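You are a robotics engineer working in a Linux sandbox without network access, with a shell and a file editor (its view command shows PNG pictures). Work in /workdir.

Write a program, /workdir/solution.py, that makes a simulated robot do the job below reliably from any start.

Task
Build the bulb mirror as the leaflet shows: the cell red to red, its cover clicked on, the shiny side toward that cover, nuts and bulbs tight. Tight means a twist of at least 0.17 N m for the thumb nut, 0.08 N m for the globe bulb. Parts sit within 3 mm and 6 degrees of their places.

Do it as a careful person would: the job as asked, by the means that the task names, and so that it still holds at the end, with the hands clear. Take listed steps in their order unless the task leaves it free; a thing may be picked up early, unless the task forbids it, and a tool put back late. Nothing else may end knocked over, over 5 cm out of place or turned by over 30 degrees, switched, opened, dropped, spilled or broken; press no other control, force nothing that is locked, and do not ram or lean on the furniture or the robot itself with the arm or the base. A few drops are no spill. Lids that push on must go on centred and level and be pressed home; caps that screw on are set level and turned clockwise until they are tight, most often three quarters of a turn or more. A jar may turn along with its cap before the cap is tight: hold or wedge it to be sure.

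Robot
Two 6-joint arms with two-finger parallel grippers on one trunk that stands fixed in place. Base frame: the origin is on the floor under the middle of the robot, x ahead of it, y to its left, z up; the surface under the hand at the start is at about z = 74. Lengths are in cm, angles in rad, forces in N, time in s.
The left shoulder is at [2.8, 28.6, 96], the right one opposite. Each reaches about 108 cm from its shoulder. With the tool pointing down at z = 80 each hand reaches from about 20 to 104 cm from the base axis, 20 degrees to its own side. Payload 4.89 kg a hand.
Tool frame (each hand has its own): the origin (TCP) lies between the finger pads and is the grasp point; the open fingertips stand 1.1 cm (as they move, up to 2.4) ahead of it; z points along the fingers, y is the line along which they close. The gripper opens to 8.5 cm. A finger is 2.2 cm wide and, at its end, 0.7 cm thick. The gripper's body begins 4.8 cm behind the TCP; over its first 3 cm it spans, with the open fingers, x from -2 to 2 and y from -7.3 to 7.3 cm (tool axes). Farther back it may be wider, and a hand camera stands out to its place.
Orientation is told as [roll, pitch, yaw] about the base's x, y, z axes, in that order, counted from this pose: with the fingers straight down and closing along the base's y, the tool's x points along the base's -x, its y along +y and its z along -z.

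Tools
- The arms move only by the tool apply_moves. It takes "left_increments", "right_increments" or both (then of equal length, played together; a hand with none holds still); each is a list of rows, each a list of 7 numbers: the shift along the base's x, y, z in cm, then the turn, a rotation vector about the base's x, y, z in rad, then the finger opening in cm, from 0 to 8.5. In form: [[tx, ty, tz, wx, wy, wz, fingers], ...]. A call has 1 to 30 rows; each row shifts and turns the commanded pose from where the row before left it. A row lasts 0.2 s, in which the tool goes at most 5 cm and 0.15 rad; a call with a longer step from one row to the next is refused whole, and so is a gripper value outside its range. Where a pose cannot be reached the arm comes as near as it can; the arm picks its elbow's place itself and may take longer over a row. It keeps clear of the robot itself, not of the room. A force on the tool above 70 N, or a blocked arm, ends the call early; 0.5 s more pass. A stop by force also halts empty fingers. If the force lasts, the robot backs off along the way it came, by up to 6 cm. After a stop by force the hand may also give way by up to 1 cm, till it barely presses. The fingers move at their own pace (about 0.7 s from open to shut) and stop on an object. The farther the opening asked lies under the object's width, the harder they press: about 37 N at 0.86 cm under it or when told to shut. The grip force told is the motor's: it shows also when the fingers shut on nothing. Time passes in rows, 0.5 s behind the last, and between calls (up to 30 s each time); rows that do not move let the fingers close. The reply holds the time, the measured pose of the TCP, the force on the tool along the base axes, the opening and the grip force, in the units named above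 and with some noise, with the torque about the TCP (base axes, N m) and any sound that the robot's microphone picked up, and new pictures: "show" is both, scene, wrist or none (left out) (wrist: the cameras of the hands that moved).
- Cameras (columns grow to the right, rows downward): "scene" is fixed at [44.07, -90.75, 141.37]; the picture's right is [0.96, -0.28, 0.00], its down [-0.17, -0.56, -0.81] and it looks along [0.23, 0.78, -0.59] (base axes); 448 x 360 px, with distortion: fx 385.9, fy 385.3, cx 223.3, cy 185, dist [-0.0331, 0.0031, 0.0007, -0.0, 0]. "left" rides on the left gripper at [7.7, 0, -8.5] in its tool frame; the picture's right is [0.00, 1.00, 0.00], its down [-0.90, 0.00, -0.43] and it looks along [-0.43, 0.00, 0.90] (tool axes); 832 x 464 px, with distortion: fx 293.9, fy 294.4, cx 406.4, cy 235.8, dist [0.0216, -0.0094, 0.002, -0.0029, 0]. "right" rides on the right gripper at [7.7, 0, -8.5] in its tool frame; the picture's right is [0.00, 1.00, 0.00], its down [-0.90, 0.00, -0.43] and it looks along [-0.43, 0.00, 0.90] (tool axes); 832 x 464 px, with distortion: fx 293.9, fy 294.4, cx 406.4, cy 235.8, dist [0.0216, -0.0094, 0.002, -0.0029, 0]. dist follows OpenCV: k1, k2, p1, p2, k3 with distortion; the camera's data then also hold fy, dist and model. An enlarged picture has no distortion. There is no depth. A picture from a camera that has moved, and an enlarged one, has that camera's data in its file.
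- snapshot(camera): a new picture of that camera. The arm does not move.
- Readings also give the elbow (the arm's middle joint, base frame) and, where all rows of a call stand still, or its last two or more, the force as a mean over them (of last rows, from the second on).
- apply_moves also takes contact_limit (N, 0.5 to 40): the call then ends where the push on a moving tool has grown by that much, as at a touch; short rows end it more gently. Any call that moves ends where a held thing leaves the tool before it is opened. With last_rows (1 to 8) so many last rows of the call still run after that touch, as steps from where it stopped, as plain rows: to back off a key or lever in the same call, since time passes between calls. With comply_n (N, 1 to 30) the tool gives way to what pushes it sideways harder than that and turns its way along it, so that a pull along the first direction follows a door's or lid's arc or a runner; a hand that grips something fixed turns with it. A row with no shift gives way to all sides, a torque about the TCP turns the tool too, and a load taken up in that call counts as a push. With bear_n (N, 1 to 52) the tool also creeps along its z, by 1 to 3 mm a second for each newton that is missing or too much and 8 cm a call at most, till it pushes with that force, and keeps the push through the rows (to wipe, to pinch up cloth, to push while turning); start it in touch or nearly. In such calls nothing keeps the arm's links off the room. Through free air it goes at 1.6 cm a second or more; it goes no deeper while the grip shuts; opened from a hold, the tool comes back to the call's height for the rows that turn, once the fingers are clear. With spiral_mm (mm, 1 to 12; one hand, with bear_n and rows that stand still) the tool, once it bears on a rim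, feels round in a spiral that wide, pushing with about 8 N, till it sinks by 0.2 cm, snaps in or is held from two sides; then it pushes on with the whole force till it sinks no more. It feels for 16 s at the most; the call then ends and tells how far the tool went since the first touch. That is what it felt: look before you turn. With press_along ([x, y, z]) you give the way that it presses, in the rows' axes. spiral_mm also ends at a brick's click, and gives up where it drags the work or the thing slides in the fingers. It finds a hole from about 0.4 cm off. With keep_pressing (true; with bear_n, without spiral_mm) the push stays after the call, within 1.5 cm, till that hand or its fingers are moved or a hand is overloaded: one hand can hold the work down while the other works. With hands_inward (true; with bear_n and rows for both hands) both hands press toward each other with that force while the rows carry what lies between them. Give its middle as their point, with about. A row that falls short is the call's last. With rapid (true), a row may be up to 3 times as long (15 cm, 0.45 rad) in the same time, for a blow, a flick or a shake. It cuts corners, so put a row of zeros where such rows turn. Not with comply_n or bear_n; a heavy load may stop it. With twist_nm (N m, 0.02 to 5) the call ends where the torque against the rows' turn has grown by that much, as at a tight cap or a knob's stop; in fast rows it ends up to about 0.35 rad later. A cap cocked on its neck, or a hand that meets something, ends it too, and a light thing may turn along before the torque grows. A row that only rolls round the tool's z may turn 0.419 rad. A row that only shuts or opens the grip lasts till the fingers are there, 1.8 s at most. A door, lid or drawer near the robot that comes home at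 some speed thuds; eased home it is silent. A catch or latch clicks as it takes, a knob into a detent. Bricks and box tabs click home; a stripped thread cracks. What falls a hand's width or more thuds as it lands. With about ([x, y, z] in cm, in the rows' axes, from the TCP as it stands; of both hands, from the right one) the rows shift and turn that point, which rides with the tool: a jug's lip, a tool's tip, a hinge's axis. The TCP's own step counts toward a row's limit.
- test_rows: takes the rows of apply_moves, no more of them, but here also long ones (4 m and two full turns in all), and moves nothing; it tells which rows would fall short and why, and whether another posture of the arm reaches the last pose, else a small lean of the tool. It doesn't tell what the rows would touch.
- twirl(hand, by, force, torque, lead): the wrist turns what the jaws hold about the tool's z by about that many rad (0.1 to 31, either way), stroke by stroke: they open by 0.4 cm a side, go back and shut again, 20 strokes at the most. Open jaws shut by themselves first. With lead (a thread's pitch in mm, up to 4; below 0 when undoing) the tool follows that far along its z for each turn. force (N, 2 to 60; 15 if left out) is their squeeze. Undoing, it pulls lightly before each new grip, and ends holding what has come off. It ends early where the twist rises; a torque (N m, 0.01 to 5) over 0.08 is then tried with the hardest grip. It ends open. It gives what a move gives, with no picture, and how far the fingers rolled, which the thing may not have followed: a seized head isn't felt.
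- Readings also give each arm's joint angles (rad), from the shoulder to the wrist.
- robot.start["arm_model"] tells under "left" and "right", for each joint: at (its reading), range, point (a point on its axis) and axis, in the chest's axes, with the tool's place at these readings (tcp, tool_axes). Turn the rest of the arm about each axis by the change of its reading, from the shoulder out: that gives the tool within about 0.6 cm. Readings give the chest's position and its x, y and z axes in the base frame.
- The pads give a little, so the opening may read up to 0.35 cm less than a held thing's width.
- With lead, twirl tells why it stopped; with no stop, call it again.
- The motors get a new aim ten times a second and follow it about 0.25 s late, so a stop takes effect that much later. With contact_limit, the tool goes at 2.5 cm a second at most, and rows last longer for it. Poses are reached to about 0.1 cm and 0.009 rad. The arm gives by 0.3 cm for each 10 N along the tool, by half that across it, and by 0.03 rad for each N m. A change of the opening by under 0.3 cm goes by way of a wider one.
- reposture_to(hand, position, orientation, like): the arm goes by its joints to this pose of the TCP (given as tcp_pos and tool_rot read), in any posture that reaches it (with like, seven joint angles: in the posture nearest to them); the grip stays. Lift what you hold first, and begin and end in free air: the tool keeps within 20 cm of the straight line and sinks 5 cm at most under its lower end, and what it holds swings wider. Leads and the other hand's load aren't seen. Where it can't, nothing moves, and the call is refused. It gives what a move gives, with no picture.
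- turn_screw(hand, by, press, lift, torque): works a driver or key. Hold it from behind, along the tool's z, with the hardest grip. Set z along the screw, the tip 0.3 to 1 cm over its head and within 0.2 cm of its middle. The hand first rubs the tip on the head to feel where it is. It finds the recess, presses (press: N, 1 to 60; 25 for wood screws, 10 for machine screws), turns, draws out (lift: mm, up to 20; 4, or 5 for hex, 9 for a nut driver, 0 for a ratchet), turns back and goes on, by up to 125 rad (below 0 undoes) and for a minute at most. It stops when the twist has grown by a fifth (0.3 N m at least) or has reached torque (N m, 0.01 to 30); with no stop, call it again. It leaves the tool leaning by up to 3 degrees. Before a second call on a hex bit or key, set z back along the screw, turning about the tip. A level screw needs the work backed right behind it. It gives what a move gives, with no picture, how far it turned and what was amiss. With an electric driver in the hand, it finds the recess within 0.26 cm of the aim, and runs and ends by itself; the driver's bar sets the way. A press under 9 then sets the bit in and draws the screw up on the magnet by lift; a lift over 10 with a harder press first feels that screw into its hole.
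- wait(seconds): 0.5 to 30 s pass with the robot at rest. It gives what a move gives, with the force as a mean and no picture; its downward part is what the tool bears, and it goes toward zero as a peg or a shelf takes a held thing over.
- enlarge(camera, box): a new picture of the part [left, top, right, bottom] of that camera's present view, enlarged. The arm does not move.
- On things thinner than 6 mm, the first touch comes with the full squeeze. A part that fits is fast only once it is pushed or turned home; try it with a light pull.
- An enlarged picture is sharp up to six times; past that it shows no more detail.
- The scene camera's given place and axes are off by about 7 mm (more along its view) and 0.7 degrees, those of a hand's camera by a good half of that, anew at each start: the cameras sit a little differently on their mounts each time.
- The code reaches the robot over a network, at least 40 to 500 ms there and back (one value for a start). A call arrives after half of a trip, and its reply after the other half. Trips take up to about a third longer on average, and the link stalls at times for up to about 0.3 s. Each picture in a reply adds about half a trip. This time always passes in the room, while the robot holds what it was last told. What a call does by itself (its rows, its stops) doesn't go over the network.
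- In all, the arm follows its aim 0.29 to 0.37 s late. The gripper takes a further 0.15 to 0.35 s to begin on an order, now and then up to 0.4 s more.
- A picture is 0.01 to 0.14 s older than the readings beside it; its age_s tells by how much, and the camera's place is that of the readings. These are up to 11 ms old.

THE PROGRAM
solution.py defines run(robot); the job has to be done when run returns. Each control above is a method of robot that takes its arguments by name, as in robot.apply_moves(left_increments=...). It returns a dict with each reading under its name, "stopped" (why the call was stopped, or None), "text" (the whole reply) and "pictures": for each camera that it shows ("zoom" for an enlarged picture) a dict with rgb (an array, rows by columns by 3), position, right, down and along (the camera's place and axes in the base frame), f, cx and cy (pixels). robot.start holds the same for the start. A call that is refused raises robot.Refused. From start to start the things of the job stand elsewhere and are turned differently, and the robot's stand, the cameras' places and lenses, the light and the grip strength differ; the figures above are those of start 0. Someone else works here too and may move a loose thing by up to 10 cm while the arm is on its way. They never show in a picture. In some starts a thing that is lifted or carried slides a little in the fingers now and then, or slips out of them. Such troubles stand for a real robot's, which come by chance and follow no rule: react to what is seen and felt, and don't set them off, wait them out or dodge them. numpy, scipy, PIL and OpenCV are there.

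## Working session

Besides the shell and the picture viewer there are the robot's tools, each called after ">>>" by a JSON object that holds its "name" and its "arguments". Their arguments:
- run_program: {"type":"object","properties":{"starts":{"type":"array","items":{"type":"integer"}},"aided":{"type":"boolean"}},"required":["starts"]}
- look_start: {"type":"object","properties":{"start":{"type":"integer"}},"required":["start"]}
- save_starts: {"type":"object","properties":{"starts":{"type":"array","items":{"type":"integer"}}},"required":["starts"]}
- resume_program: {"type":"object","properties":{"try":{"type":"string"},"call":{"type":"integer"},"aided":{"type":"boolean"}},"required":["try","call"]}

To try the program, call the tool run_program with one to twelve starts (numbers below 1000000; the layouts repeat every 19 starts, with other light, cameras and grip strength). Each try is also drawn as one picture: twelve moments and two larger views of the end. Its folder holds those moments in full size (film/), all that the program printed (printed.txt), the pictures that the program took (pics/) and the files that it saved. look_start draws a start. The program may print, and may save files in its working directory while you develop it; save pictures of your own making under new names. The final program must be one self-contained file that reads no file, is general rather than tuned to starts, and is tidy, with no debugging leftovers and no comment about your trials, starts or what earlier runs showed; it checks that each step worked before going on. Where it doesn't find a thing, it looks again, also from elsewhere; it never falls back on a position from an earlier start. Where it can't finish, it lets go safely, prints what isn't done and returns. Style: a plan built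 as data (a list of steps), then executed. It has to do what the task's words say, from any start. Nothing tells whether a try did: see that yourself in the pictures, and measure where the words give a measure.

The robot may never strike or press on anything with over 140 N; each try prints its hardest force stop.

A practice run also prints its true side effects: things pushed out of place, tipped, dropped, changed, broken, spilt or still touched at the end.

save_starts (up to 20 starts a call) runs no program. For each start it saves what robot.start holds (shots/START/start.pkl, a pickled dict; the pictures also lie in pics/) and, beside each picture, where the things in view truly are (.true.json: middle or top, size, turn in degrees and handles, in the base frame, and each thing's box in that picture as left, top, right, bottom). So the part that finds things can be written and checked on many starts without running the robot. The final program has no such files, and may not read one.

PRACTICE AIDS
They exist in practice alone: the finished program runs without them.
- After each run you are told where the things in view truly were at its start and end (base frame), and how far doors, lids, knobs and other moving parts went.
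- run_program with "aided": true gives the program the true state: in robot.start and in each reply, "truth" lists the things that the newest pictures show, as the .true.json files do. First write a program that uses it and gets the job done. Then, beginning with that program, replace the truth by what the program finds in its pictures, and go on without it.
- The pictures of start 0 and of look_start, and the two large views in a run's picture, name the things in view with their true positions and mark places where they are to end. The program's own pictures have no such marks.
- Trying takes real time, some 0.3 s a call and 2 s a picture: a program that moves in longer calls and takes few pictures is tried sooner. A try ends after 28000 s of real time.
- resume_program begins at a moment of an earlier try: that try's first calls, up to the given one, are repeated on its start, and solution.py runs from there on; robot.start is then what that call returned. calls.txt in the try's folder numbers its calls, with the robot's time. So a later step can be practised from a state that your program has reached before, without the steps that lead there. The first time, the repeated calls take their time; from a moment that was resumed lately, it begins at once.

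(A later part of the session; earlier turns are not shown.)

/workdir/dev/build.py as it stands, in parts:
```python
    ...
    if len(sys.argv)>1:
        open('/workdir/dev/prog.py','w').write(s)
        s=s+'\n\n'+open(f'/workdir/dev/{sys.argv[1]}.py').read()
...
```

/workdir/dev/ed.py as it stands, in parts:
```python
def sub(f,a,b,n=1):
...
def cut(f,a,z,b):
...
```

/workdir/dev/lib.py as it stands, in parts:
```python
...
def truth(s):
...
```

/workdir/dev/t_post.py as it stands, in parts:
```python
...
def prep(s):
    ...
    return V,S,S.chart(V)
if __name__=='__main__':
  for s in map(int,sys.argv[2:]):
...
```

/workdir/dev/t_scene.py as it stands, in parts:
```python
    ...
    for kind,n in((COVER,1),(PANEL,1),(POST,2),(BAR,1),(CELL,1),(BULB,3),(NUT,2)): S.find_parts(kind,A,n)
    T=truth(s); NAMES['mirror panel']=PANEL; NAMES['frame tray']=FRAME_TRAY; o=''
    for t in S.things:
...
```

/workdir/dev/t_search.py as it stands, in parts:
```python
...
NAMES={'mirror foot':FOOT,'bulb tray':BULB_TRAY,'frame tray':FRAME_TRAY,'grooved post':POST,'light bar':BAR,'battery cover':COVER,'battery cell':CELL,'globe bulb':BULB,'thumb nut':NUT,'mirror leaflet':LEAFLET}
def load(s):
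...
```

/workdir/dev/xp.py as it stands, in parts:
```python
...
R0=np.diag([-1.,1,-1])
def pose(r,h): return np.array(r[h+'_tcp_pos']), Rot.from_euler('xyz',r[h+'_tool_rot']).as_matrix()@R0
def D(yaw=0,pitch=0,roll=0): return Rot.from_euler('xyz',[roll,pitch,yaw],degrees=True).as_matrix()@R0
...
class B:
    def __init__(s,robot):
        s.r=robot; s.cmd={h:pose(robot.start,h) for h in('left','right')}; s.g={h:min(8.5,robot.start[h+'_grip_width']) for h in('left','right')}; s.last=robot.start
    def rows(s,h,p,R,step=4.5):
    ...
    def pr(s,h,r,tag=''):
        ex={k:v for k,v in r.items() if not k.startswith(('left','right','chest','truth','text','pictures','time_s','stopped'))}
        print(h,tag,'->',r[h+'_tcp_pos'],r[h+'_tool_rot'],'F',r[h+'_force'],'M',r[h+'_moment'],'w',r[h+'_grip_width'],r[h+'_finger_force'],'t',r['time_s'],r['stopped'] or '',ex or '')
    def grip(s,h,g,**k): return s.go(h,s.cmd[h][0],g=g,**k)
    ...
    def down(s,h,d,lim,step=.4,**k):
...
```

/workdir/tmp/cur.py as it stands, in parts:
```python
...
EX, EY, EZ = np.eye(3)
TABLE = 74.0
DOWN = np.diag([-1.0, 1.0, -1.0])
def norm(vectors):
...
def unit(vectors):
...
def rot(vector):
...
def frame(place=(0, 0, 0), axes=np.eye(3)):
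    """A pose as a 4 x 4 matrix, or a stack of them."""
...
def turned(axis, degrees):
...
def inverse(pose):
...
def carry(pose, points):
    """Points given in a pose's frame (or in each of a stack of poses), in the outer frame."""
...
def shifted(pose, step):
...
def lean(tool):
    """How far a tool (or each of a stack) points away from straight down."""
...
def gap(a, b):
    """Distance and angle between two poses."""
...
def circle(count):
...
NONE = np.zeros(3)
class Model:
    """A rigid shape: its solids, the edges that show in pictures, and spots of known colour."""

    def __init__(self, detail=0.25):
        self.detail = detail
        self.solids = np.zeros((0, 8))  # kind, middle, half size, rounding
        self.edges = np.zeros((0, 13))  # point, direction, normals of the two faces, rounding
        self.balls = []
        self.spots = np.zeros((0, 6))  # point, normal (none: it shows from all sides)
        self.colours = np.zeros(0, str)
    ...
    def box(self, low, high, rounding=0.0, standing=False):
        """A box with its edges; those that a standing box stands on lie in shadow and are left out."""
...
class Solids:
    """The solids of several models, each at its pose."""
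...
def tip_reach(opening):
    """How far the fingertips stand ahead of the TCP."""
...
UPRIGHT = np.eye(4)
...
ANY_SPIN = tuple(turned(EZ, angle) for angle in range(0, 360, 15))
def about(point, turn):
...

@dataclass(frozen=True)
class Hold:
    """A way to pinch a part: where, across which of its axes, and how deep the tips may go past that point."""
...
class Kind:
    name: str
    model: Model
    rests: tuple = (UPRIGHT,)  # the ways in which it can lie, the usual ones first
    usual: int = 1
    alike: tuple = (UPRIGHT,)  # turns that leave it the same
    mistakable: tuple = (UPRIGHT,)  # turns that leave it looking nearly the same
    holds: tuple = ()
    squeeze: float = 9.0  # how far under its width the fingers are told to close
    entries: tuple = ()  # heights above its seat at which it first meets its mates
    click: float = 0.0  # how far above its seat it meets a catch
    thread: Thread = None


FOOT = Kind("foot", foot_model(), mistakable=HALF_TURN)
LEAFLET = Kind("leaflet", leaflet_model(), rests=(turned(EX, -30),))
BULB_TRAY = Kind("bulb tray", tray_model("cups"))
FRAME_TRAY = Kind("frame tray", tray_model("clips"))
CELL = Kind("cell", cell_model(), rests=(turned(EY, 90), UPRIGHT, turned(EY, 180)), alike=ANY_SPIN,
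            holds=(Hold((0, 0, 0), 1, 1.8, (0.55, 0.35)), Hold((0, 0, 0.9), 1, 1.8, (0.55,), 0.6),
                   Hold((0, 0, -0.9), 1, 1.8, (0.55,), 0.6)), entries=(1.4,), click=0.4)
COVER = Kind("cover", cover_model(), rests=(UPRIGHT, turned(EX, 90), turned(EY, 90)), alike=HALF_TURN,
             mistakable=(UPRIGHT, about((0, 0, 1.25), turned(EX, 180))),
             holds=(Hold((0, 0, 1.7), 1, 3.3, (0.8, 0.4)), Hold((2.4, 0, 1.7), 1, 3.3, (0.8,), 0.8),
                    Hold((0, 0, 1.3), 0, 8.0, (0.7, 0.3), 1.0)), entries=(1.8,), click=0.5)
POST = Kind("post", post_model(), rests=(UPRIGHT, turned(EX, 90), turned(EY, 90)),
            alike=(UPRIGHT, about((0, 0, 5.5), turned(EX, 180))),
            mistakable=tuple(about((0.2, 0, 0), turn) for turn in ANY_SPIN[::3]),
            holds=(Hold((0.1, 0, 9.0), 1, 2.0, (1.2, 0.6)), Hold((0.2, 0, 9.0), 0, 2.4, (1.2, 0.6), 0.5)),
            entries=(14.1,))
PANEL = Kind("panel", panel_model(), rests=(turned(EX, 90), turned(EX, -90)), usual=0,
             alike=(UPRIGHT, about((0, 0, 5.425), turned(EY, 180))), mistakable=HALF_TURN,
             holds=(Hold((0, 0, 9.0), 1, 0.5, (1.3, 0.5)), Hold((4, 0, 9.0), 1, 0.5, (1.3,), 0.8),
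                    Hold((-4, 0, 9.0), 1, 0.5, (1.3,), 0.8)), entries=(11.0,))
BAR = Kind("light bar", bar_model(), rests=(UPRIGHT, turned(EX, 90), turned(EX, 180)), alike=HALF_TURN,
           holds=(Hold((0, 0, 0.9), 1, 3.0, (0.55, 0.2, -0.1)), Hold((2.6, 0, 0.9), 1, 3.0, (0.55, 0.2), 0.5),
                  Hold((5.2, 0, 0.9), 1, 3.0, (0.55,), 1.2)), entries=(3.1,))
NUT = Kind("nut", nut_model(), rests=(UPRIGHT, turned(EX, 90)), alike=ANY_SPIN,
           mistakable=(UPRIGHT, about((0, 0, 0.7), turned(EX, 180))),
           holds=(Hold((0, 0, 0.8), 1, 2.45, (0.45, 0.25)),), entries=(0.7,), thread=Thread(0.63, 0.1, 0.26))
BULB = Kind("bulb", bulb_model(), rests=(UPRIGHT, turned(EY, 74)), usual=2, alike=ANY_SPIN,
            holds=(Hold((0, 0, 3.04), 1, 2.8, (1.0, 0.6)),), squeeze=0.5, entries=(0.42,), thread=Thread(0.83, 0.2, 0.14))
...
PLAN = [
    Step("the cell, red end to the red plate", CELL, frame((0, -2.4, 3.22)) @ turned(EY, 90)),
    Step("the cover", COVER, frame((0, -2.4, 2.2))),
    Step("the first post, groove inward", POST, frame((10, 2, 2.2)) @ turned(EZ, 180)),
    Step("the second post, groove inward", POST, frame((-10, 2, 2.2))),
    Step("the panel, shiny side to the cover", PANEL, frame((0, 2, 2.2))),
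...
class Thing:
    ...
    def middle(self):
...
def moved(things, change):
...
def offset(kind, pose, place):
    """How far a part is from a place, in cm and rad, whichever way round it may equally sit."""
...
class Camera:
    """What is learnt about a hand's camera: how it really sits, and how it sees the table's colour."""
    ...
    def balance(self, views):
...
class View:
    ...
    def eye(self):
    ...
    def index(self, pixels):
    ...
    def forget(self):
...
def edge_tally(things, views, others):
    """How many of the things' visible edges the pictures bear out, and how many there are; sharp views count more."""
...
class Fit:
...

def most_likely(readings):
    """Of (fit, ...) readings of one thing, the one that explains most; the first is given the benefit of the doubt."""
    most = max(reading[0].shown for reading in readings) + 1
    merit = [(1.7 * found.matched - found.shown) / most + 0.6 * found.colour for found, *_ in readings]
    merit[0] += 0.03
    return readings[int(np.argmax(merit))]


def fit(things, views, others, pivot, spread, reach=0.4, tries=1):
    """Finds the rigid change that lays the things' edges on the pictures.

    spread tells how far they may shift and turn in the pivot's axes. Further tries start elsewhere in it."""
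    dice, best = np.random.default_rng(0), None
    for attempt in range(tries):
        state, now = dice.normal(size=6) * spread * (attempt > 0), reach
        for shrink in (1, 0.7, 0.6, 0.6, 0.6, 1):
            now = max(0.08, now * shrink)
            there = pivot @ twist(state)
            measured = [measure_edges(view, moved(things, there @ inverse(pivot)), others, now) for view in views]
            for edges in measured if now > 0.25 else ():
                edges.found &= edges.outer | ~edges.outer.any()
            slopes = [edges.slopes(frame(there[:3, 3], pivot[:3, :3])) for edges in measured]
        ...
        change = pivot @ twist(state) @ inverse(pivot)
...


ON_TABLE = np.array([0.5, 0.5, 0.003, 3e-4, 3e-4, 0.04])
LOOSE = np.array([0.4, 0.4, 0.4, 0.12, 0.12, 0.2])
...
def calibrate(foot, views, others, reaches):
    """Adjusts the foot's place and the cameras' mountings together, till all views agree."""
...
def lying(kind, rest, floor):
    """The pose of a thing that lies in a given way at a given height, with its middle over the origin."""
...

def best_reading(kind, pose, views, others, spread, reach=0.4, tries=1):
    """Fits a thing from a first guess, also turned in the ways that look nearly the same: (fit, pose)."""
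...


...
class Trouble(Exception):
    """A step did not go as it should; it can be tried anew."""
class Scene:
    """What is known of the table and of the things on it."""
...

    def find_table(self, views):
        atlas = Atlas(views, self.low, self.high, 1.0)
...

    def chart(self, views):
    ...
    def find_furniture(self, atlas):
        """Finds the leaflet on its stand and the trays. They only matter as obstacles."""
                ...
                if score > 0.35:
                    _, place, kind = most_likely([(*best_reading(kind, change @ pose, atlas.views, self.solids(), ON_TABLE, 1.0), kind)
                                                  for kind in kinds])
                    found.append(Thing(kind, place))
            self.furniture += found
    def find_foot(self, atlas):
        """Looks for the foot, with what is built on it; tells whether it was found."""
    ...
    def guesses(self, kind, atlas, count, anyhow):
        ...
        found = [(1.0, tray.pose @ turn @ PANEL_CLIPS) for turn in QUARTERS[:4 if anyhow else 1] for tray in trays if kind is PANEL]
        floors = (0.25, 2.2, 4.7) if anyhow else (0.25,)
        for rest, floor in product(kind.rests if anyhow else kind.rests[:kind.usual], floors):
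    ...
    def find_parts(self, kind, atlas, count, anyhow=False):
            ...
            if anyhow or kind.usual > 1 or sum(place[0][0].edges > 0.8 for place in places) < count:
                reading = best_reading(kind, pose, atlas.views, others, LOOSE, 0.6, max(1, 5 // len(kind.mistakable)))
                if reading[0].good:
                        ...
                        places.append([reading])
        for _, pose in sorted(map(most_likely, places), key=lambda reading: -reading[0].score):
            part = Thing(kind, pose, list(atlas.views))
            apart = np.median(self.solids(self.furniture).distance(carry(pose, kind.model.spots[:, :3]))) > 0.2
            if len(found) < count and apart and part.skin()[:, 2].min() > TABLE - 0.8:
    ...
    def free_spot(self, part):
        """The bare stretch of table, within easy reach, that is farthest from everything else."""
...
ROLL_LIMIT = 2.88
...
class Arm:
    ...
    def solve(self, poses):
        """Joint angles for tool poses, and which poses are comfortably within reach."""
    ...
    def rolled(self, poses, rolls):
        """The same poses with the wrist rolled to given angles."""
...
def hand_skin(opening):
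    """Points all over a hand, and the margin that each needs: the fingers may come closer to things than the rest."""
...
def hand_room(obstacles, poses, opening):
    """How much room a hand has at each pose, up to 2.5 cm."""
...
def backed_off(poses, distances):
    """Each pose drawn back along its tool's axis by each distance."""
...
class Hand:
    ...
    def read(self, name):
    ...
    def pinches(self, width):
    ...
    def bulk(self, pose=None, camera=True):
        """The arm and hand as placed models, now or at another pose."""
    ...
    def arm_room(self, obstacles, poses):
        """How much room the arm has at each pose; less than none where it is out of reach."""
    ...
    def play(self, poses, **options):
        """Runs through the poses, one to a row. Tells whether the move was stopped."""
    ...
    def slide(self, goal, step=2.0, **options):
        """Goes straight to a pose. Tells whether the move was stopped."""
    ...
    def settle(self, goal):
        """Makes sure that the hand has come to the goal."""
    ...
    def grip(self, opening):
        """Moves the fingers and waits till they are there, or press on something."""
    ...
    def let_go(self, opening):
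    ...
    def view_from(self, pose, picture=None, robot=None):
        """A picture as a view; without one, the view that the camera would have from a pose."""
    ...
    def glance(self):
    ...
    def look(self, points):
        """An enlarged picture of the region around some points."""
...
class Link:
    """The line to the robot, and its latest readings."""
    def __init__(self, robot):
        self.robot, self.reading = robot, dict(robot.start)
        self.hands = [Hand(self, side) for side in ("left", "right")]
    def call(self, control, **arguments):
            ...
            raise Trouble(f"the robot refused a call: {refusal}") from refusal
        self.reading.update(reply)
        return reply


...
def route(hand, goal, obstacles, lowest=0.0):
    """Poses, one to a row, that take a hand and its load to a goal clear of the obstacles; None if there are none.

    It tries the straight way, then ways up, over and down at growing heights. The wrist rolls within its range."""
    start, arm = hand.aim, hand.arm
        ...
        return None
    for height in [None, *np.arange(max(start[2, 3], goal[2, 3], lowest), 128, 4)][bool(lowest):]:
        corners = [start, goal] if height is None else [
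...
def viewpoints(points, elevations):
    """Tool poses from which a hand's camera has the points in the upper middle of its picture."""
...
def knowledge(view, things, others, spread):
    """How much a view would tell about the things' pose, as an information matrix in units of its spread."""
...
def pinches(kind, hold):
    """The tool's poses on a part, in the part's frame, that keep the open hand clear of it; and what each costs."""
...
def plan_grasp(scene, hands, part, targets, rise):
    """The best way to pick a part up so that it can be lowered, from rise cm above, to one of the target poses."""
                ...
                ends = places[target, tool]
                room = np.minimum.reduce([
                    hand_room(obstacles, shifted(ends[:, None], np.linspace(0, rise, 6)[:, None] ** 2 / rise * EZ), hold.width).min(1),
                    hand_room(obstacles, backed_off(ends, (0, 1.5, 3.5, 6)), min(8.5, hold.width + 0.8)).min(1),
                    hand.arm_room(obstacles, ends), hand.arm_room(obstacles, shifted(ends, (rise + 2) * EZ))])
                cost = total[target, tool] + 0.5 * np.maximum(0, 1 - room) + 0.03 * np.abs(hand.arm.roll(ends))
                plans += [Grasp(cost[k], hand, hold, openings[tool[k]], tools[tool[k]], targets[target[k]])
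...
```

View /workdir/tmp/s8.png

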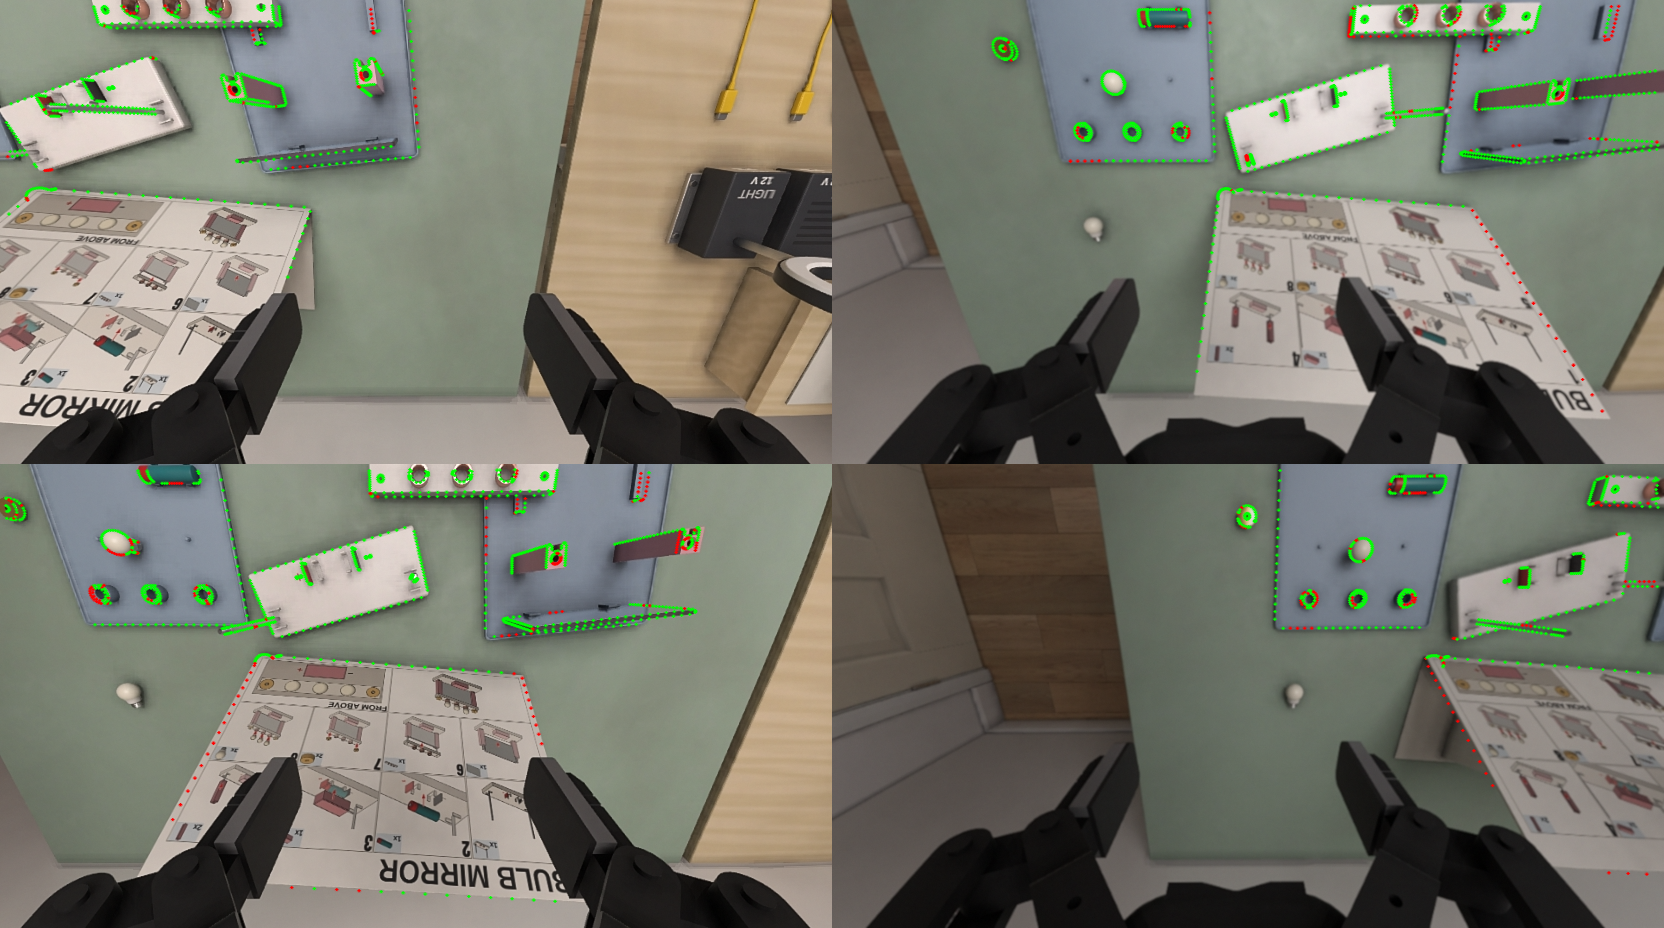

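```bash
cd /workdir; cat > tmp/e1.py <<'E'
import sys; sys.path.insert(0,'/workdir/dev')
from ed import *
cut('d_vision.py','def most_likely(','def fit(','''def ranked(readings):
    """(fit, ...) readings in the order of how much they explain; the first is given the benefit of the doubt."""
    most = max((reading[0].shown for reading in readings), default=0) + 1
    merit = [(1.7 * found.matched - found.shown) / most + 0.6 * found.colour + 0.03 * (k == 0)
             for k, (found, *_) in enumerate(readings)]
    return [readings[k] for k in np.argsort(merit)[::-1]]


''')
cut('d_vision.py','def best_reading(',None,'''def best_reading(kind, pose, views, others, spread, reach=0.4, tries=1, fallen=False):
    """Fits a thing from a first guess, also turned in the ways that look nearly the same: (fit, pose)."""
    found, turns = [], kind.mistakable + kind.overturned * fallen
    for turn in turns:
        thing = Thing(kind, pose @ turn)
        result = fit([thing], views, others, frame(thing.middle), spread, reach, max(1, tries // len(turns)))
        found.append((result, result.change @ thing.pose))
    return ranked(found)[0]


''')
sub('c_kit.py','''    holds: tuple = ()
''','''    overturned: tuple = ()  # more such turns, which only a fall brings about
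    holds: tuple = ()
''')
sub('c_kit.py','mistakable=(UPRIGHT, about((0, 0, 1.25), turned(EX, 180))),','overturned=(about((0, 0, 1.25), turned(EX, 180)),),')
sub('c_kit.py','mistakable=(UPRIGHT, about((0, 0, 0.7), turned(EX, 180))),','overturned=(about((0, 0, 0.7), turned(EX, 180)),),')
sub('e_scene.py','''                    _, place, kind = most_likely([(*best_reading(kind, change @ pose, atlas.views, self.solids(), ON_TABLE, 1.0), kind)
                                                  for kind in kinds])
''','''                    _, place, kind = ranked([(*best_reading(kind, change @ pose, atlas.views, self.solids(), ON_TABLE, 1.0), kind)
                                             for kind in kinds])[0]
''')
sub('e_scene.py','LOOSE, 0.6, max(1, 5 // len(kind.mistakable)))','LOOSE, 0.6, 5)')
sub('e_scene.py','for _, pose in sorted(map(most_likely, places), key=lambda reading: -reading[0].score):','for _, pose in ranked([ranked(place)[0] for place in places]):')
sub('e_scene.py','np.median(self.solids(self.furniture).distance(','np.median(self.solids().distance(')
sub('e_scene.py','''    def find_table(self, views):''','''    def skyline(self, without=()):
        """The height of the tallest thing that might have been moved."""
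        return max((thing.skin()[:, 2].max() for thing in self.built + self.loose if thing not in without), default=TABLE)

    def find_table(self, views):''')
sub('e_scene.py','''        floors = (0.25, 2.2, 4.7)''','''        found += [(0.3, self.foot.pose @ step.seat) for step in PLAN[len(self.built) - 1:][:3] if anyhow and step.kind is kind]
        floors = (0.25, 2.2, 4.7)''')
sub('g_planning.py','''    for height in [None, *np.arange(max(start[2, 3], goal[2, 3], lowest), 128, 4)][bool(lowest):]:''','''    direct = [None] * bool(min(start[2, 3], goal[2, 3]) >= lowest or norm(goal[:2, 3] - start[:2, 3]) < 6)
    for height in [*direct, *np.arange(max(start[2, 3], goal[2, 3], lowest), 128, 4)]:''')
sub('g_planning.py','''    It tries the straight way, then ways up, over and down at growing heights. The wrist rolls within its range."""''','''    It tries the straight way, then ways up, over and down at growing heights, none of them under the lowest.
    The wrist rolls within its range."""''')
sub('f_arms.py','''        self.reading.update(reply)
''','''        self.reading.update(reply)
        self.sounds += str(reply.get("heard") or "")
''')
sub('f_arms.py','self.robot, self.reading = robot, dict(robot.start)','self.robot, self.reading, self.sounds = robot, dict(robot.start), ""')
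E
python tmp/e1.py
cat > src/h_builder.py <<'E'
# ---------------------------------------------------------------- the work
HOVER = 17.2  # height over the table at which a part's underside clears the rods and sockets
SURVEY_HEIGHT = 112.0
FOOT_SLID = np.array([0.3, 0.3, 0.02, 0.001, 0.001, 0.03])
IN_FINGERS = np.array([0.3, 0.04, 0.3, 0.02, 0.1, 0.02])
GLOBE_IN_FINGERS = np.array([0.3, 0.04, 0.3, 0.1, 0.1, 0.1])
SEATED = np.array([0.15, 0.15, 0.3, 0.04, 0.04, 0.05])


class Builder:
    def __init__(self, robot):
        self.link, self.scene = Link(robot), Scene()
        self.hands = self.link.hands
        self.missing = {}  # how many parts of each kind are still to go in
        self.fallen = set()  # the kinds of which a part has slipped out of the fingers
        self.surveys = 0

    # ------------------------------------------------------------ getting about
    def obstacles(self, hand, with_other=True):
        solids = self.scene.obstacles([hand.load])
        return solids + Solids(hand.other.bulk(), margin=1.5) if with_other else solids

    def way(self, hand, goal):
        """A route that passes over all loose things, since these may have been moved."""
        points = np.vstack([hand_skin(8.5)[0]] + ([carry(hand.held, hand.load.kind.model.skin(1.0))] if hand.load else []))
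        below = max(-(points @ pose[2, :3]).min() for pose in (hand.aim, goal))
        lowest = self.scene.skyline([hand.load]) + below + 2 if self.scene.built else SURVEY_HEIGHT
        return route(hand, goal, self.obstacles(hand), lowest)

    def travel(self, hand, goal, may_ask=True):
        """Takes a hand to a pose through free air. The other hand makes way if it must."""
        poses = self.way(hand, goal)
        if poses is None and may_ask and not hand.other.load:
            self.park(hand.other)
            poses = self.way(hand, goal)
        if poses is None:
            raise Trouble(f"there is no free way for the {hand.side} hand")
        stopped = hand.play(poses)
        self.check_load(hand)
        if stopped:
            raise Trouble(f"the {hand.side} arm was stopped on its way")
        hand.settle(goal)

    def park(self, hand):
        goal = frame((48, np.sign(hand.arm.points[0, 1]) * 42, SURVEY_HEIGHT - 4), DOWN)
        roll = np.clip(hand.arm.roll(hand.aim[None]), -2.5, 2.5)
        self.travel(hand, hand.arm.rolled(goal[None], roll)[0], may_ask=False)

    def make_way(self, hand, poses):
        """Sends the other hand off if it is near any of these poses of a hand."""
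        other = Solids(hand.other.bulk())
        if min(hand_room(other, poses, 8.5).min(), hand.arm_room(other, poses).min()) < 2.4:
            self.park(hand.other)

    def check_load(self, hand):
        if hand.load and not hand.pinches(hand.hold.width):
            part, hand.load = hand.load, None
            self.scene.loose.remove(part)
            self.fallen.add(part.kind)
            raise Trouble(f"the {part.kind.name} is not in the fingers any more")

    @property
    def holder(self):
        return next((hand for hand in self.hands if hand.load), None)

    def nearest_hand(self, thing):
        return min(self.hands, key=lambda hand: abs(thing.pose[1, 3] - hand.arm.points[0, 1]))

    # ------------------------------------------------------------ looking
    def vantage(self, hand, subjects, known=(), elevations=(20, 38, 55), sweep=()):
        """Takes a hand to where its camera adds most to the known views of the subjects: (things, spread) pairs.

        It keeps clear of the other hand at the poses of its sweep; with none, that hand can be sent off."""
        poses = viewpoints(np.vstack([thing.skin() for things, _ in subjects for thing in things]), elevations)
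        poses = np.vstack([poses, hand.aim[None]])
        obstacles = self.scene.obstacles()
        for pose in sweep:
            obstacles += Solids(hand.other.bulk(pose), margin=2.0)
        poses = poses[np.minimum(hand_room(obstacles, poses, 8.5), hand.arm_room(obstacles, poses)) > 2.0]
        if not len(poses):
            raise Trouble(f"the {hand.side} camera has no place to look from")
        if hand.width < 8:
            hand.grip(8.5)
        robot, rolls = hand.other.bulk(), hand.arm.roll(np.vstack([poses, hand.aim[None]]))
        merit = -0.02 * norm(poses[:, :3, 3] - hand.aim[:3, 3]) - 0.3 * np.abs(rolls[:-1] - rolls[-1])
        views = [hand.view_from(pose, robot=robot) for pose in poses]
        for things, spread in subjects:
            others = self.scene.solids(things)
            before = np.eye(6) + sum(knowledge(view, things, others, spread) for view in known)
            merit += [np.linalg.slogdet(before + knowledge(view, things, others, spread))[1] for view in views]
        for pose in poses[np.argsort(-merit)[:6]]:
            if sum(gap(pose, hand.aim)) < 0.01:
                return
            if not len(sweep) or self.way(hand, pose) is not None:
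                return self.travel(hand, pose)
        raise Trouble(f"the {hand.side} camera has no way to a good view")

    def overview(self):
        """Pictures of the whole table from above, from other places each time."""
        left, right = self.hands
        shift, heading = ((0, 0), (5, 35), (-5, -35), (9, 70), (0, -70))[self.surveys % 5]
        self.surveys += 1
        views = []
        for hand, x, y in ((left, 46, 44), (right, 46, -10), (left, 72, 44), (right, 72, -10),
                           (right, 72, -44), (left, 72, 10), (right, 46, -44), (left, 46, 10)):
            if hand.load:
                continue
            if hand.width < 8:
                hand.grip(8.5)
            axes = (turned(EZ, heading * np.sign(y)) @ turned(EY, 5))[:3, :3] @ DOWN
            try:
                self.travel(hand, frame((x + shift, y, SURVEY_HEIGHT), axes))
                views.append(hand.glance())
            except Trouble as trouble:
                print(f"One view is left out: {trouble}.")
        return views

    def first_look(self):
        """Finds the table, the furniture, the foot and the parts, and calibrates both cameras on the foot."""
        scene = self.scene = Scene()
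        views = self.overview()
        for hand in self.hands:
            own = [view for view in views if view.camera is hand.camera]
            if not own:
                raise Trouble(f"there is no picture from the {hand.side} camera")
            hand.camera.correction = np.eye(4)
            hand.camera.balance(own)
        scene.find_table(views)
        atlas = scene.chart(views)
        scene.find_furniture(atlas)
        if not scene.find_foot(atlas):
            raise Trouble("the foot is not to be seen")
        calibrate(scene.foot, views, scene.solids(scene.built), (1, 0.7, 0.5, 0.3, 0.2))
        self.find_parts(scene.chart(views))
        close = [view for hand in self.hands for view in self.views_around_foot(hand)]
        others = scene.solids(scene.built)
        calibrate(scene.foot, close, others, (0.7, 0.5, 0.3, 0.2, 0.12, 0.08, 0.08))
        for view in close:
            matched, shown = edge_tally([scene.foot], [view], others)
            if matched < 0.55 * shown:
                raise Trouble("the pictures of the foot do not agree with each other")
        for thing in scene.furniture + scene.loose:
            self.refine(thing, views, LOOSE * 0.5 if thing.kind.holds else ON_TABLE, 0.5)

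    def views_around_foot(self, hand):
        """Close pictures of the foot, with the wrist rolled and leaning in ways that show how the camera sits."""
        points, views = self.scene.foot.skin(), []
        wanted = [(20, -2.3), (48, -1.0), (20, 0.0), (48, 1.0), (20, 2.3)]
        for elevation, roll in wanted[::1 if hand.arm.roll(hand.aim[None])[0] < 0 else -1]:
            poses, obstacles = viewpoints(points, [elevation, 0.75 * elevation]), self.scene.obstacles()
            free = np.minimum(hand_room(obstacles, poses, 8.5), hand.arm_room(obstacles, poses)) > 2.3
            misfit = np.abs(hand.arm.roll(poses) - roll) + 0.5 * (np.arange(len(poses)) >= len(poses) / 2) + 99 * ~free
            self.travel(hand, poses[misfit.argmin()])
            views.append(hand.look(points))
        return views

    def find_parts(self, atlas):
        """Finds anew all the parts that are neither built in nor in a hand."""
        scene = self.scene
        scene.loose = [hand.load for hand in self.hands if hand.load]
        for anyhow, kind in product((False, True), (COVER, PANEL, POST, BAR, CELL, BULB, NUT)):
            count = self.missing.get(kind, 0) - sum(part.kind is kind for part in scene.loose)
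            if count > 0:
                scene.find_parts(kind, atlas, count, anyhow)
        for view in atlas.views:
            view.forget()

    def survey(self):
        atlas = self.scene.chart(self.overview())
        self.scene.find_furniture(atlas)
        if not self.scene.find_foot(atlas):
            raise Trouble("the foot is not to be seen")
        self.find_parts(atlas)

    def follow_foot(self, views):
        """Measures the foot anew, as it slides easily. Tells whether it is still about where it was."""
        scene = self.scene
        result = fit([scene.foot], views, scene.solids([scene.foot]), scene.foot.pose, FOOT_SLID, 0.3, 4)
        if result.edges < 0.6:
            return False
        level = result.change @ scene.foot.pose
        level = frame((*level[:2, 3], TABLE), rot(np.arctan2(level[1, 0], level[0, 0]) * EZ))
        change = level @ inverse(scene.foot.pose)
        for thing in scene.built:
            thing.pose = change @ thing.pose
        return True

    def check_foot(self, views):
        """Follows the foot; if it has been moved, looks for it again, and gives up the present move."""
        if not self.follow_foot(views):
            for hand in self.hands:
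                self.park(hand)
            self.survey()
            raise Trouble("the foot was not where it had been")

    def refine(self, thing, views, spread=LOOSE * 0.5, reach=0.25):
        result = fit([thing], views, self.scene.solids([thing]), frame(thing.middle), spread, reach, 2)
        if result.good:
            thing.pose = result.change @ thing.pose
        return result.good

    def inspect(self, part):
        """Takes a close look at a loose part. Tells whether it is still there."""
        hand = self.nearest_hand(part)
        self.vantage(hand, [([part], LOOSE)], part.views[-1:], (38, 55))
        view, others = hand.look(part.skin()), self.scene.solids([part])
        result, pose = best_reading(part.kind, part.pose, [view], others, LOOSE * 0.5, 0.4, 4, part.kind in self.fallen)
        if not result.good:
            return False
        stayed = norm(Thing(part.kind, pose).middle - part.middle) < 0.5
        part.pose, part.views = pose, part.views * int(stayed) + [view]
        self.refine(part, part.views)
        return True

    def choose_part(self, step):
        """The loose part for a step, closely seen where it lies now."""
        for _ in range(5):
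            parts = [part for part in self.scene.loose if part.kind is step.kind]
            if parts:
                part = min(parts, key=lambda part: norm(part.pose[:3, 3] - self.seats(step)[0][:3, 3]))
                if self.inspect(part):
                    return part
                print(f"The {step.kind.name} is not where it was.")
            self.survey()
        raise Trouble(f"no loose {step.kind.name} is to be seen")

    # ------------------------------------------------------------ picking
    def take_hold(self, part, grasp):
        """Closes a hand on a part, after a last look at it from just above."""
        hand, above = grasp.hand, backed_off(grasp.tool, [6.0])[0]
        self.make_way(hand, part.pose @ np.stack([above, grasp.tool]))
        hand.opening = grasp.opening
        self.travel(hand, part.pose @ above)
        view, before, earlier, part.views = hand.look(part.skin()), part.pose, part.views[-1:], []
        seen = self.refine(part, earlier + [view])
        matched, shown = edge_tally([part], [view], self.scene.solids([part]))
        if not seen or offset(part.kind, part.pose, before)[0] > 0.5 or matched < 0.4 * shown:
            raise Trouble(f"the {part.kind.name} is not where it was")
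        tool = part.pose @ grasp.tool
        hand.slide(backed_off(tool, [4.5])[0])
        if hand.slide(tool, 0.5, contact_limit=6) and gap(hand.pose, tool)[0] > 0.25:
            hand.slide(backed_off(hand.aim, [5.0])[0])
            raise Trouble(f"the fingers met something on the way to the {part.kind.name}")
        hand.grip(max(0, grasp.hold.width - part.kind.squeeze))
        if not hand.pinches(grasp.hold.width):
            hand.grip(grasp.opening)
            hand.slide(backed_off(hand.aim, [6.0])[0])
            raise Trouble(f"the fingers did not close on the {part.kind.name} as they should")
        hand.load, hand.hold, hand.held = part, grasp.hold, inverse(grasp.tool)

    def lift(self, hand):
        """Lifts a part straight up, out of what it lies in or sits on."""
        part = hand.load
        others, skin = self.scene.solids([part]), part.skin()
        rise = next((rise for rise in np.arange(3, 18, 1.5) if others.distance(skin + rise * EZ).min() > 1.0), 18)
        stuck = hand.slide(shifted(hand.aim, 1.5 * EZ), 0.4, contact_limit=15)
        self.check_load(hand)
        if stuck:
            self.release(hand)
            raise Trouble(f"the {part.kind.name} is stuck")
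        hand.slide(shifted(hand.aim, (rise - 1.5) * EZ), 1.5)
        self.check_load(hand)

    def release(self, hand):
        hand.let_go(hand.hold.width + 0.8)
        hand.slide(backed_off(hand.aim, [1.5])[0], 0.5)
        hand.slide(backed_off(hand.aim, [4.5])[0])

    def seats(self, step):
        """Where a part may be let go: in its seat, or at the start of its thread."""
        pose = shifted(self.scene.foot.pose @ step.seat, step.kind.thread.start * EZ if step.kind.thread else 0)
        return [pose @ turn for turn in step.kind.alike]

    def rise_over(self, step):
        return TABLE + HOVER - Thing(step.kind, self.seats(step)[0]).skin()[:, 2].min()

    def fetch(self, step, part):
        """Picks a part up in a way that suits its seat. Tells whether it could; if not, it moves it to a better place."""
        grasp = plan_grasp(self.scene, self.hands, part, self.seats(step), self.rise_over(step))
        if grasp:
            self.take_hold(part, grasp)
            self.lift(grasp.hand)
            return True
        print(f"The {step.kind.name} cannot go in as it lies; it is set down elsewhere first.")
        for rest in part.kind.rests:
            targets = self.table_poses(part, rest)
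            grasp = plan_grasp(self.scene, self.hands, part, targets, 3.0)
            if grasp:
                self.take_hold(part, grasp)
                self.lift(grasp.hand)
                self.set_down(grasp.hand, [grasp.target])
                return False
        raise Trouble(f"the fingers cannot get at the {part.kind.name}")

    # ------------------------------------------------------------ putting
    def table_poses(self, part, rest):
        spot = self.scene.free_spot(part)
        spins = part.kind.alike if abs(rest[2, 2]) < 0.99 or part.kind.alike is not ANY_SPIN else [UPRIGHT]
        return [frame(spot) @ turn @ lying(part.kind, rest, TABLE) @ spin for turn in ANY_SPIN for spin in spins]

    def best_target(self, hand, targets, rise):
        """Which of the targets suits the way in which the hand holds its part."""
        tools = np.array(targets) @ inverse(hand.held)
        room = placing_room(hand, self.obstacles(hand, False), tools, hand.hold.width, rise)
        turn = np.abs(hand.arm.roll(tools) - hand.arm.roll(hand.aim[None]))
        cost = np.where((room > -0.1) & (lean(tools) < 1.05), lean(tools) + 0.1 * turn + np.maximum(0, 1.5 - room), np.inf)
        return int(cost.argmin()) if np.isfinite(cost).any() else None

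    def measure_load(self, hand, with_foot):
        """Measures with both cameras how a part sits in the fingers, and where the foot stands."""
        part, watcher, scene = hand.load, hand.other, self.scene
        spread = GLOBE_IN_FINGERS if part.kind is BULB else IN_FINGERS
        views = [hand.look(part.skin())]
        for attempt in range(3):
            subjects = [([part], LOOSE)] + [([scene.foot], FOOT_SLID)] * with_foot
            self.vantage(watcher, subjects, views, sweep=[hand.aim, shifted(hand.aim, -8 * EZ)])
            views.append(watcher.look(np.vstack([things[0].skin() for things, _ in subjects])))
            self.check_load(hand)
            pivot = frame(carry(part.pose, hand.hold.point), hand.pose[:3, :3])
            result = fit([part], views, scene.solids([part]), pivot, spread * (1 + attempt), 0.4, 6)
            if result.good:
                part.pose = result.change @ part.pose
                hand.held = inverse(hand.pose) @ part.pose
                if with_foot:
                    self.check_foot(views[1:])
                return
        raise Trouble(f"it is not clear how the {part.kind.name} sits in the fingers")

    def align(self, hand, target):
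        """Brings a held part as exactly to a pose as the arm allows."""
        for _ in range(4):
            distance, angle = gap(hand.load.pose, target)
            if distance < 0.055 and angle < 0.007:
                return
            hand.slide(target @ inverse(hand.load.pose) @ hand.aim, 1.0)
            self.check_load(hand)

    def lower(self, hand, depth, force, step=0.2):
        """Lowers a hand till it is stopped, by depth cm at most. Tells how far the part went."""
        before = hand.pose[2, 3]
        hand.slide(shifted(hand.aim, -depth * EZ), step, contact_limit=force)
        self.check_load(hand)
        return before - hand.pose[2, 3]

    def set_down(self, hand, targets=None):
        """Stands a held part on the table: at one of the targets, or else on any free spot."""
        part = hand.load
        for targets in [targets] if targets else [self.table_poses(part, rest) for rest in part.kind.rests]:
            choice = self.best_target(hand, targets, 3.0)
            if choice is not None:
                hover = shifted(targets[choice], 3.0 * EZ)
                self.travel(hand, hover @ inverse(hand.held))
                try:
                    self.measure_load(hand, False)
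                    self.align(hand, hover)
                except Trouble:
                    if not hand.load:
                        raise
                self.lower(hand, 1.8, 4, 0.5)
                self.lower(hand, 2.5, 2.5, 0.12)
                return self.release(hand)
        raise Trouble(f"the {part.kind.name} cannot be set down as it is held")

    def insert(self, hand, step):
        """Carries a part over its seat, measures it there, and lowers it in by feel."""
        part, kind, rise = hand.load, step.kind, self.rise_over(step)
        choice = self.best_target(hand, self.seats(step), rise)
        if choice is None:
            self.set_down(hand)
            raise Trouble(f"the {kind.name} could not go in as it was held")

        def above(height):
            return shifted(self.seats(step)[choice], height * EZ)

        def left():
            return part.pose[2, 3] - above(0)[2, 3]

        self.make_way(hand, np.stack([above(0), above(rise)]) @ inverse(hand.held))
        self.travel(hand, above(rise + 0.8) @ inverse(hand.held))
        for nudge in [NONE, NONE, *(0.1 * circle(4)), *(0.2 * circle(6))]:
            for _ in range(3):
                self.measure_load(hand, True)
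                distance, angle = gap(part.pose, above(rise + 0.8))
                if distance < 1.5 and angle < 0.1:
                    break
                self.travel(hand, above(rise + 0.8) @ inverse(hand.held))
            self.align(hand, shifted(above(rise - 0.3), nudge))
            if self.slide_in(hand, kind, left):
                return self.release(hand)
            print(f"The {kind.name} stopped {left():.1f} cm short of its seat.")
            hand.slide(shifted(hand.aim, (rise + 0.8 - left()) * EZ), 1.0)
        self.set_down(hand)
        raise Trouble(f"the {kind.name} does not go in")

    def slide_in(self, hand, kind, left):
        """Lowers a part along its way, slowly where it meets its mate and near its seat. Tells whether it got there."""
        for force in (3, 5, 8):
            while left() > 0.12 + kind.click:
                entry = min((left() - level for level in kind.entries if left() > level - 0.5), default=np.inf)
                depth, step = (entry + 0.6, 0.15) if entry < 0.9 else (min(entry - 0.6, left() - 0.7), 0.5)
                if depth < 0.3 or left() - depth < 0.5:
                    depth, step = left() + 0.3, 0.15
                if self.lower(hand, depth, force, step) < depth - 0.15:
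                    break
            if left() < 0.25 + kind.click:
                return self.press_home(hand, left) if kind.click else True
            if any(abs(left() - level) < 0.3 for level in kind.entries):
                return False
            sideways = hand.read("force") * [1, 1, 0]
            hand.slide(shifted(hand.aim, 0.2 * EZ + 0.1 * unit(sideways) * (norm(sideways) > 1.5)), 0.2)
        return False

    def press_home(self, hand, left):
        """Presses a part past its catch. Tells whether it clicked or is all the way down."""
        self.link.sounds = ""
        for force in (12, 10):
            self.lower(hand, left() + 0.6, force, 0.1)
            if self.link.sounds or left() < 0.1:
                return True
        return False

    def push_down(self, step, part):
        """Takes hold of a part that is nearly in its seat, straightens it and presses it down."""
        seat = min(self.seats(step), key=lambda seat: gap(part.pose, seat)[1])
        grasp = plan_grasp(self.scene, self.hands, part, [seat], 0.5)
        if not grasp:
            raise Trouble(f"the fingers cannot get at the {part.kind.name}")
        self.take_hold(part, grasp)
        hand, height = grasp.hand, max(0, part.pose[2, 3] - seat[2, 3])
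        hand.slide(shifted(seat, height * EZ) @ grasp.tool, 0.2)
        self.lower(hand, height + 0.6, 6 if step.kind.thread else 14, 0.1)
        self.release(hand)
        return hand

    def measure_seated(self, hand, part):
        """Measures a part on the foot with both cameras. Tells whether it is to be seen there."""
        scene, views = self.scene, []
        for watcher in (hand.other, hand, hand.other):
            if views:
                self.vantage(watcher, [([part], SEATED), ([scene.foot], FOOT_SLID)], views, sweep=[watcher.other.aim])
            views.append(watcher.look(np.vstack([part.skin(), scene.foot.skin()])))
            on_foot = inverse(scene.foot.pose) @ part.pose
            if len(views) > 1 and self.follow_foot(views):
                part.pose = scene.foot.pose @ on_foot
                result = fit([part], views, scene.solids([part]), frame(part.middle), SEATED, 0.3, 5)
                if result.good:
                    part.pose, part.views = result.change @ part.pose, views
                    return True
        return False

    def put_in(self, step):
        """Brings a part to its seat, or to the start of its thread, and sees that it is there."""
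        kind = step.kind
        for _ in range(5):
            hand = self.holder
            part = hand.load if hand else self.choose_part(step)
            distance, angle = offset(kind, part.pose, self.seats(step)[0])
            if not hand and distance < 1.0 and angle < 0.35:
                hand = self.push_down(step, part)
            elif hand or self.fetch(step, part):
                hand = self.holder
                self.insert(hand, step)
            else:
                continue
            if self.measure_seated(hand, part):
                distance, angle = offset(kind, part.pose, self.seats(step)[0])
                if distance < 0.2 + 0.15 * bool(kind.thread) and angle < 0.07 + 0.1 * bool(kind.thread):
                    self.scene.loose.remove(part)
                    self.scene.built.append(part)
                    self.missing[kind] -= 1
                    return hand, part
                print(f"The {kind.name} is {distance:.2f} cm and {np.degrees(angle):.0f} degrees off its seat.")
        raise Trouble(f"the {kind.name} does not stay in its seat")

    # ------------------------------------------------------------ screwing
    def screw_poses(self, hand, step, height, rolls):
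        """The tool's poses on a threaded part that stands at a height over its seat."""
        hold = step.kind.holds[0]
        point = carry(self.scene.foot.pose @ step.seat, hold.point) + (height + tip_reach(hold.width) - hold.depths[0]) * EZ
        return hand.arm.rolled(np.stack([frame(point, DOWN)] * len(rolls)), np.array(rolls))

    def roll(self, hand, angle, rate, pitch=0.0, **options):
        """Rolls the wrist clockwise, following a thread. Tells how far it got and whether it was stopped."""
        before, count = hand.arm.roll(hand.pose[None])[0], int(abs(angle) / rate) + 1
        angles = np.r_[np.arange(1, count + 1) / count, 1][:, None] * angle * EZ
        stopped = hand.play(hand.aim @ frame(angles * pitch / (2 * np.pi), rot(angles)), **options)
        return hand.arm.roll(hand.pose[None])[0] - before, stopped

    def regrip(self, hand, step, height, squeeze, roll=-ROLL_LIMIT):
        """Opens the fingers, rolls back, and closes them on the part again, where the other hand's camera sees it now."""
        width = step.kind.holds[0].width
        hand.grip(width + 0.8)
        self.roll(hand, roll - hand.arm.roll(hand.aim[None])[0], 0.41)
        self.follow_foot([hand.other.look(self.scene.foot.skin())])
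        goal = self.screw_poses(hand, step, height, [roll])[0]
        hand.slide(goal, 0.5)
        if gap(hand.pose, goal)[0] > 0.1:
            hand.slide(goal @ inverse(hand.pose) @ hand.aim, 0.5)
        hand.grip(max(0, width - squeeze))
        if abs(hand.width - width) > 0.6:
            raise Trouble(f"the fingers did not close on the {step.kind.name} as they should")

    def screw(self, hand, step, part):
        """Turns a part down its thread, stroke by stroke with a light grip, then tightens it and looks at it."""
        thread, width = step.kind.thread, step.kind.holds[0].width
        height = np.clip(part.pose[2, 3] - TABLE - step.seat[2, 3], 0, thread.start)
        rolls, obstacles = np.linspace(-ROLL_LIMIT, ROLL_LIMIT, 12), self.scene.obstacles()
        hand = max((hand, hand.other), key=lambda hand: min(1, hand.arm_room(obstacles, self.screw_poses(hand, step, 0, rolls)).min()))
        spin = self.screw_poses(hand, step, height, rolls)
        self.make_way(hand, np.vstack([spin, shifted(spin, 5 * EZ)]))
        hand.opening = width + 0.8
        self.travel(hand, shifted(spin[0], 5 * EZ))
        self.vantage(hand.other, [([self.scene.foot], FOOT_SLID)], sweep=[hand.aim, *spin])
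        self.check_foot([hand.other.look(self.scene.foot.skin())])
        start = self.screw_poses(hand, step, height, rolls[:1])[0]
        try:
            hand.slide(shifted(start, 4 * EZ))
            if hand.slide(start, 0.5, contact_limit=5) and gap(hand.pose, start)[0] > 0.25:
                raise Trouble(f"the fingers met something beside the {step.kind.name}")
            for _ in range(int(thread.start / thread.pitch) + 5):
                self.regrip(hand, step, height, 0.27)
                angle, stopped = self.roll(hand, 2 * ROLL_LIMIT, 0.41 if height > 1.5 * thread.pitch else 0.2, thread.pitch, twist_nm=0.055)
                height = max(0, height - angle * thread.pitch / (2 * np.pi))
                if stopped and (height < 2 * thread.pitch or angle < 1):
                    break
            self.tighten(hand, step, height)
        finally:
            hand.grip(width + 0.8)
            hand.slide(backed_off(hand.aim, [5.0])[0], 1.0)
        part.pose = self.scene.foot.pose @ step.seat
        if not self.measure_seated(hand, part):
            raise Trouble(f"the {step.kind.name} is not to be seen in its seat")
        distance, angle = offset(step.kind, part.pose, self.scene.foot.pose @ step.seat)
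        if distance > 0.2:
            raise Trouble(f"the {step.kind.name} is {distance:.2f} cm off its seat")

    def tighten(self, hand, step, height):
        self.regrip(hand, step, height, step.kind.squeeze, -1.5)
        self.roll(hand, 3.0, 0.05, twist_nm=step.kind.thread.torque)

    # ------------------------------------------------------------ the whole job
    def persist(self, name, action, tries=6):
        for _ in range(tries):
            try:
                return action()
            except Trouble as trouble:
                print(f"At {name}: {trouble}.")
        raise Trouble(f"{name} did not succeed")

    def prepare(self, plan):
        for step in plan:
            self.missing[step.kind] = self.missing.get(step.kind, 0) + 1
        self.persist("the first look", self.first_look)

    def perform(self, step):
        hand, part = self.persist(step.name, lambda: self.put_in(step))
        if step.kind.thread:
            self.persist(step.name, lambda: self.screw(hand, step, part), 3)

    def withdraw(self):
        """Sets down what is still held, and takes both hands clear of the work."""
        for hand in sorted(self.hands, key=lambda hand: not hand.load):
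            try:
                if hand.load:
                    self.persist("setting a part down", lambda: hand.load and self.set_down(hand), 2)
                self.persist("clearing a hand", lambda: self.park(hand), 2)
            except Trouble as trouble:
                print(f"The {hand.side} hand stays where it is: {trouble}.")


def run(robot):
    builder, pending = Builder(robot), list(PLAN)
    try:
        builder.prepare(PLAN)
        for step in PLAN:
            builder.perform(step)
            pending.remove(step)
            print(f"Done: {step.name}.")
    except Trouble as trouble:
        print(f"Stopped: {trouble}. Not done: {'; '.join(step.name for step in pending)}.")
    builder.withdraw()
E
python - <<'E'
import sys; sys.path.insert(0,'/workdir/dev')
from ed import *
sub('g_planning.py','''@dataclass
class Grasp:''','''def placing_room(hand, obstacles, tools, width, rise):
    """How much room a hand has to come down from rise cm above each pose, to open there, and to draw back."""
    descent = shifted(tools[:, None], np.linspace(0, rise, 6)[:, None] ** 2 / rise * EZ)
    return np.minimum.reduce([hand_room(obstacles, descent, width).min(1),
                              hand_room(obstacles, backed_off(tools, (0, 1.5, 3.5, 6)), min(8.5, width + 0.8)).min(1),
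                              hand.arm_room(obstacles, tools), hand.arm_room(obstacles, shifted(tools, (rise + 1.5) * EZ))])


@dataclass
class Grasp:''')
cut('g_planning.py','                room = np.minimum.reduce([\n                    hand_room(obstacles, shifted(ends','                cost = total[target','                room = placing_room(hand, obstacles, ends, hold.width, rise)\n')
E
cat > dev/fake.py <<'E'
"logic test: kinematic robot, perfect vision"
from t_post import *
import cur,traceback
def scene_of(s):
    f=f'/workdir/tmp/full{s}.pkl'; K={k.name:k for k in vars(cur).values() if isinstance(k,Kind)}
    if not os.path.exists(f):
        V,S,A=prep(s)
        for anyhow in (False,True):
          for kind,n in((COVER,1),(PANEL,1),(POST,2),(BAR,1),(CELL,1),(BULB,3),(NUT,2)):
            n-=sum(p.kind is kind for p in S.loose)
            if n: S.find_parts(kind,A,n,anyhow)
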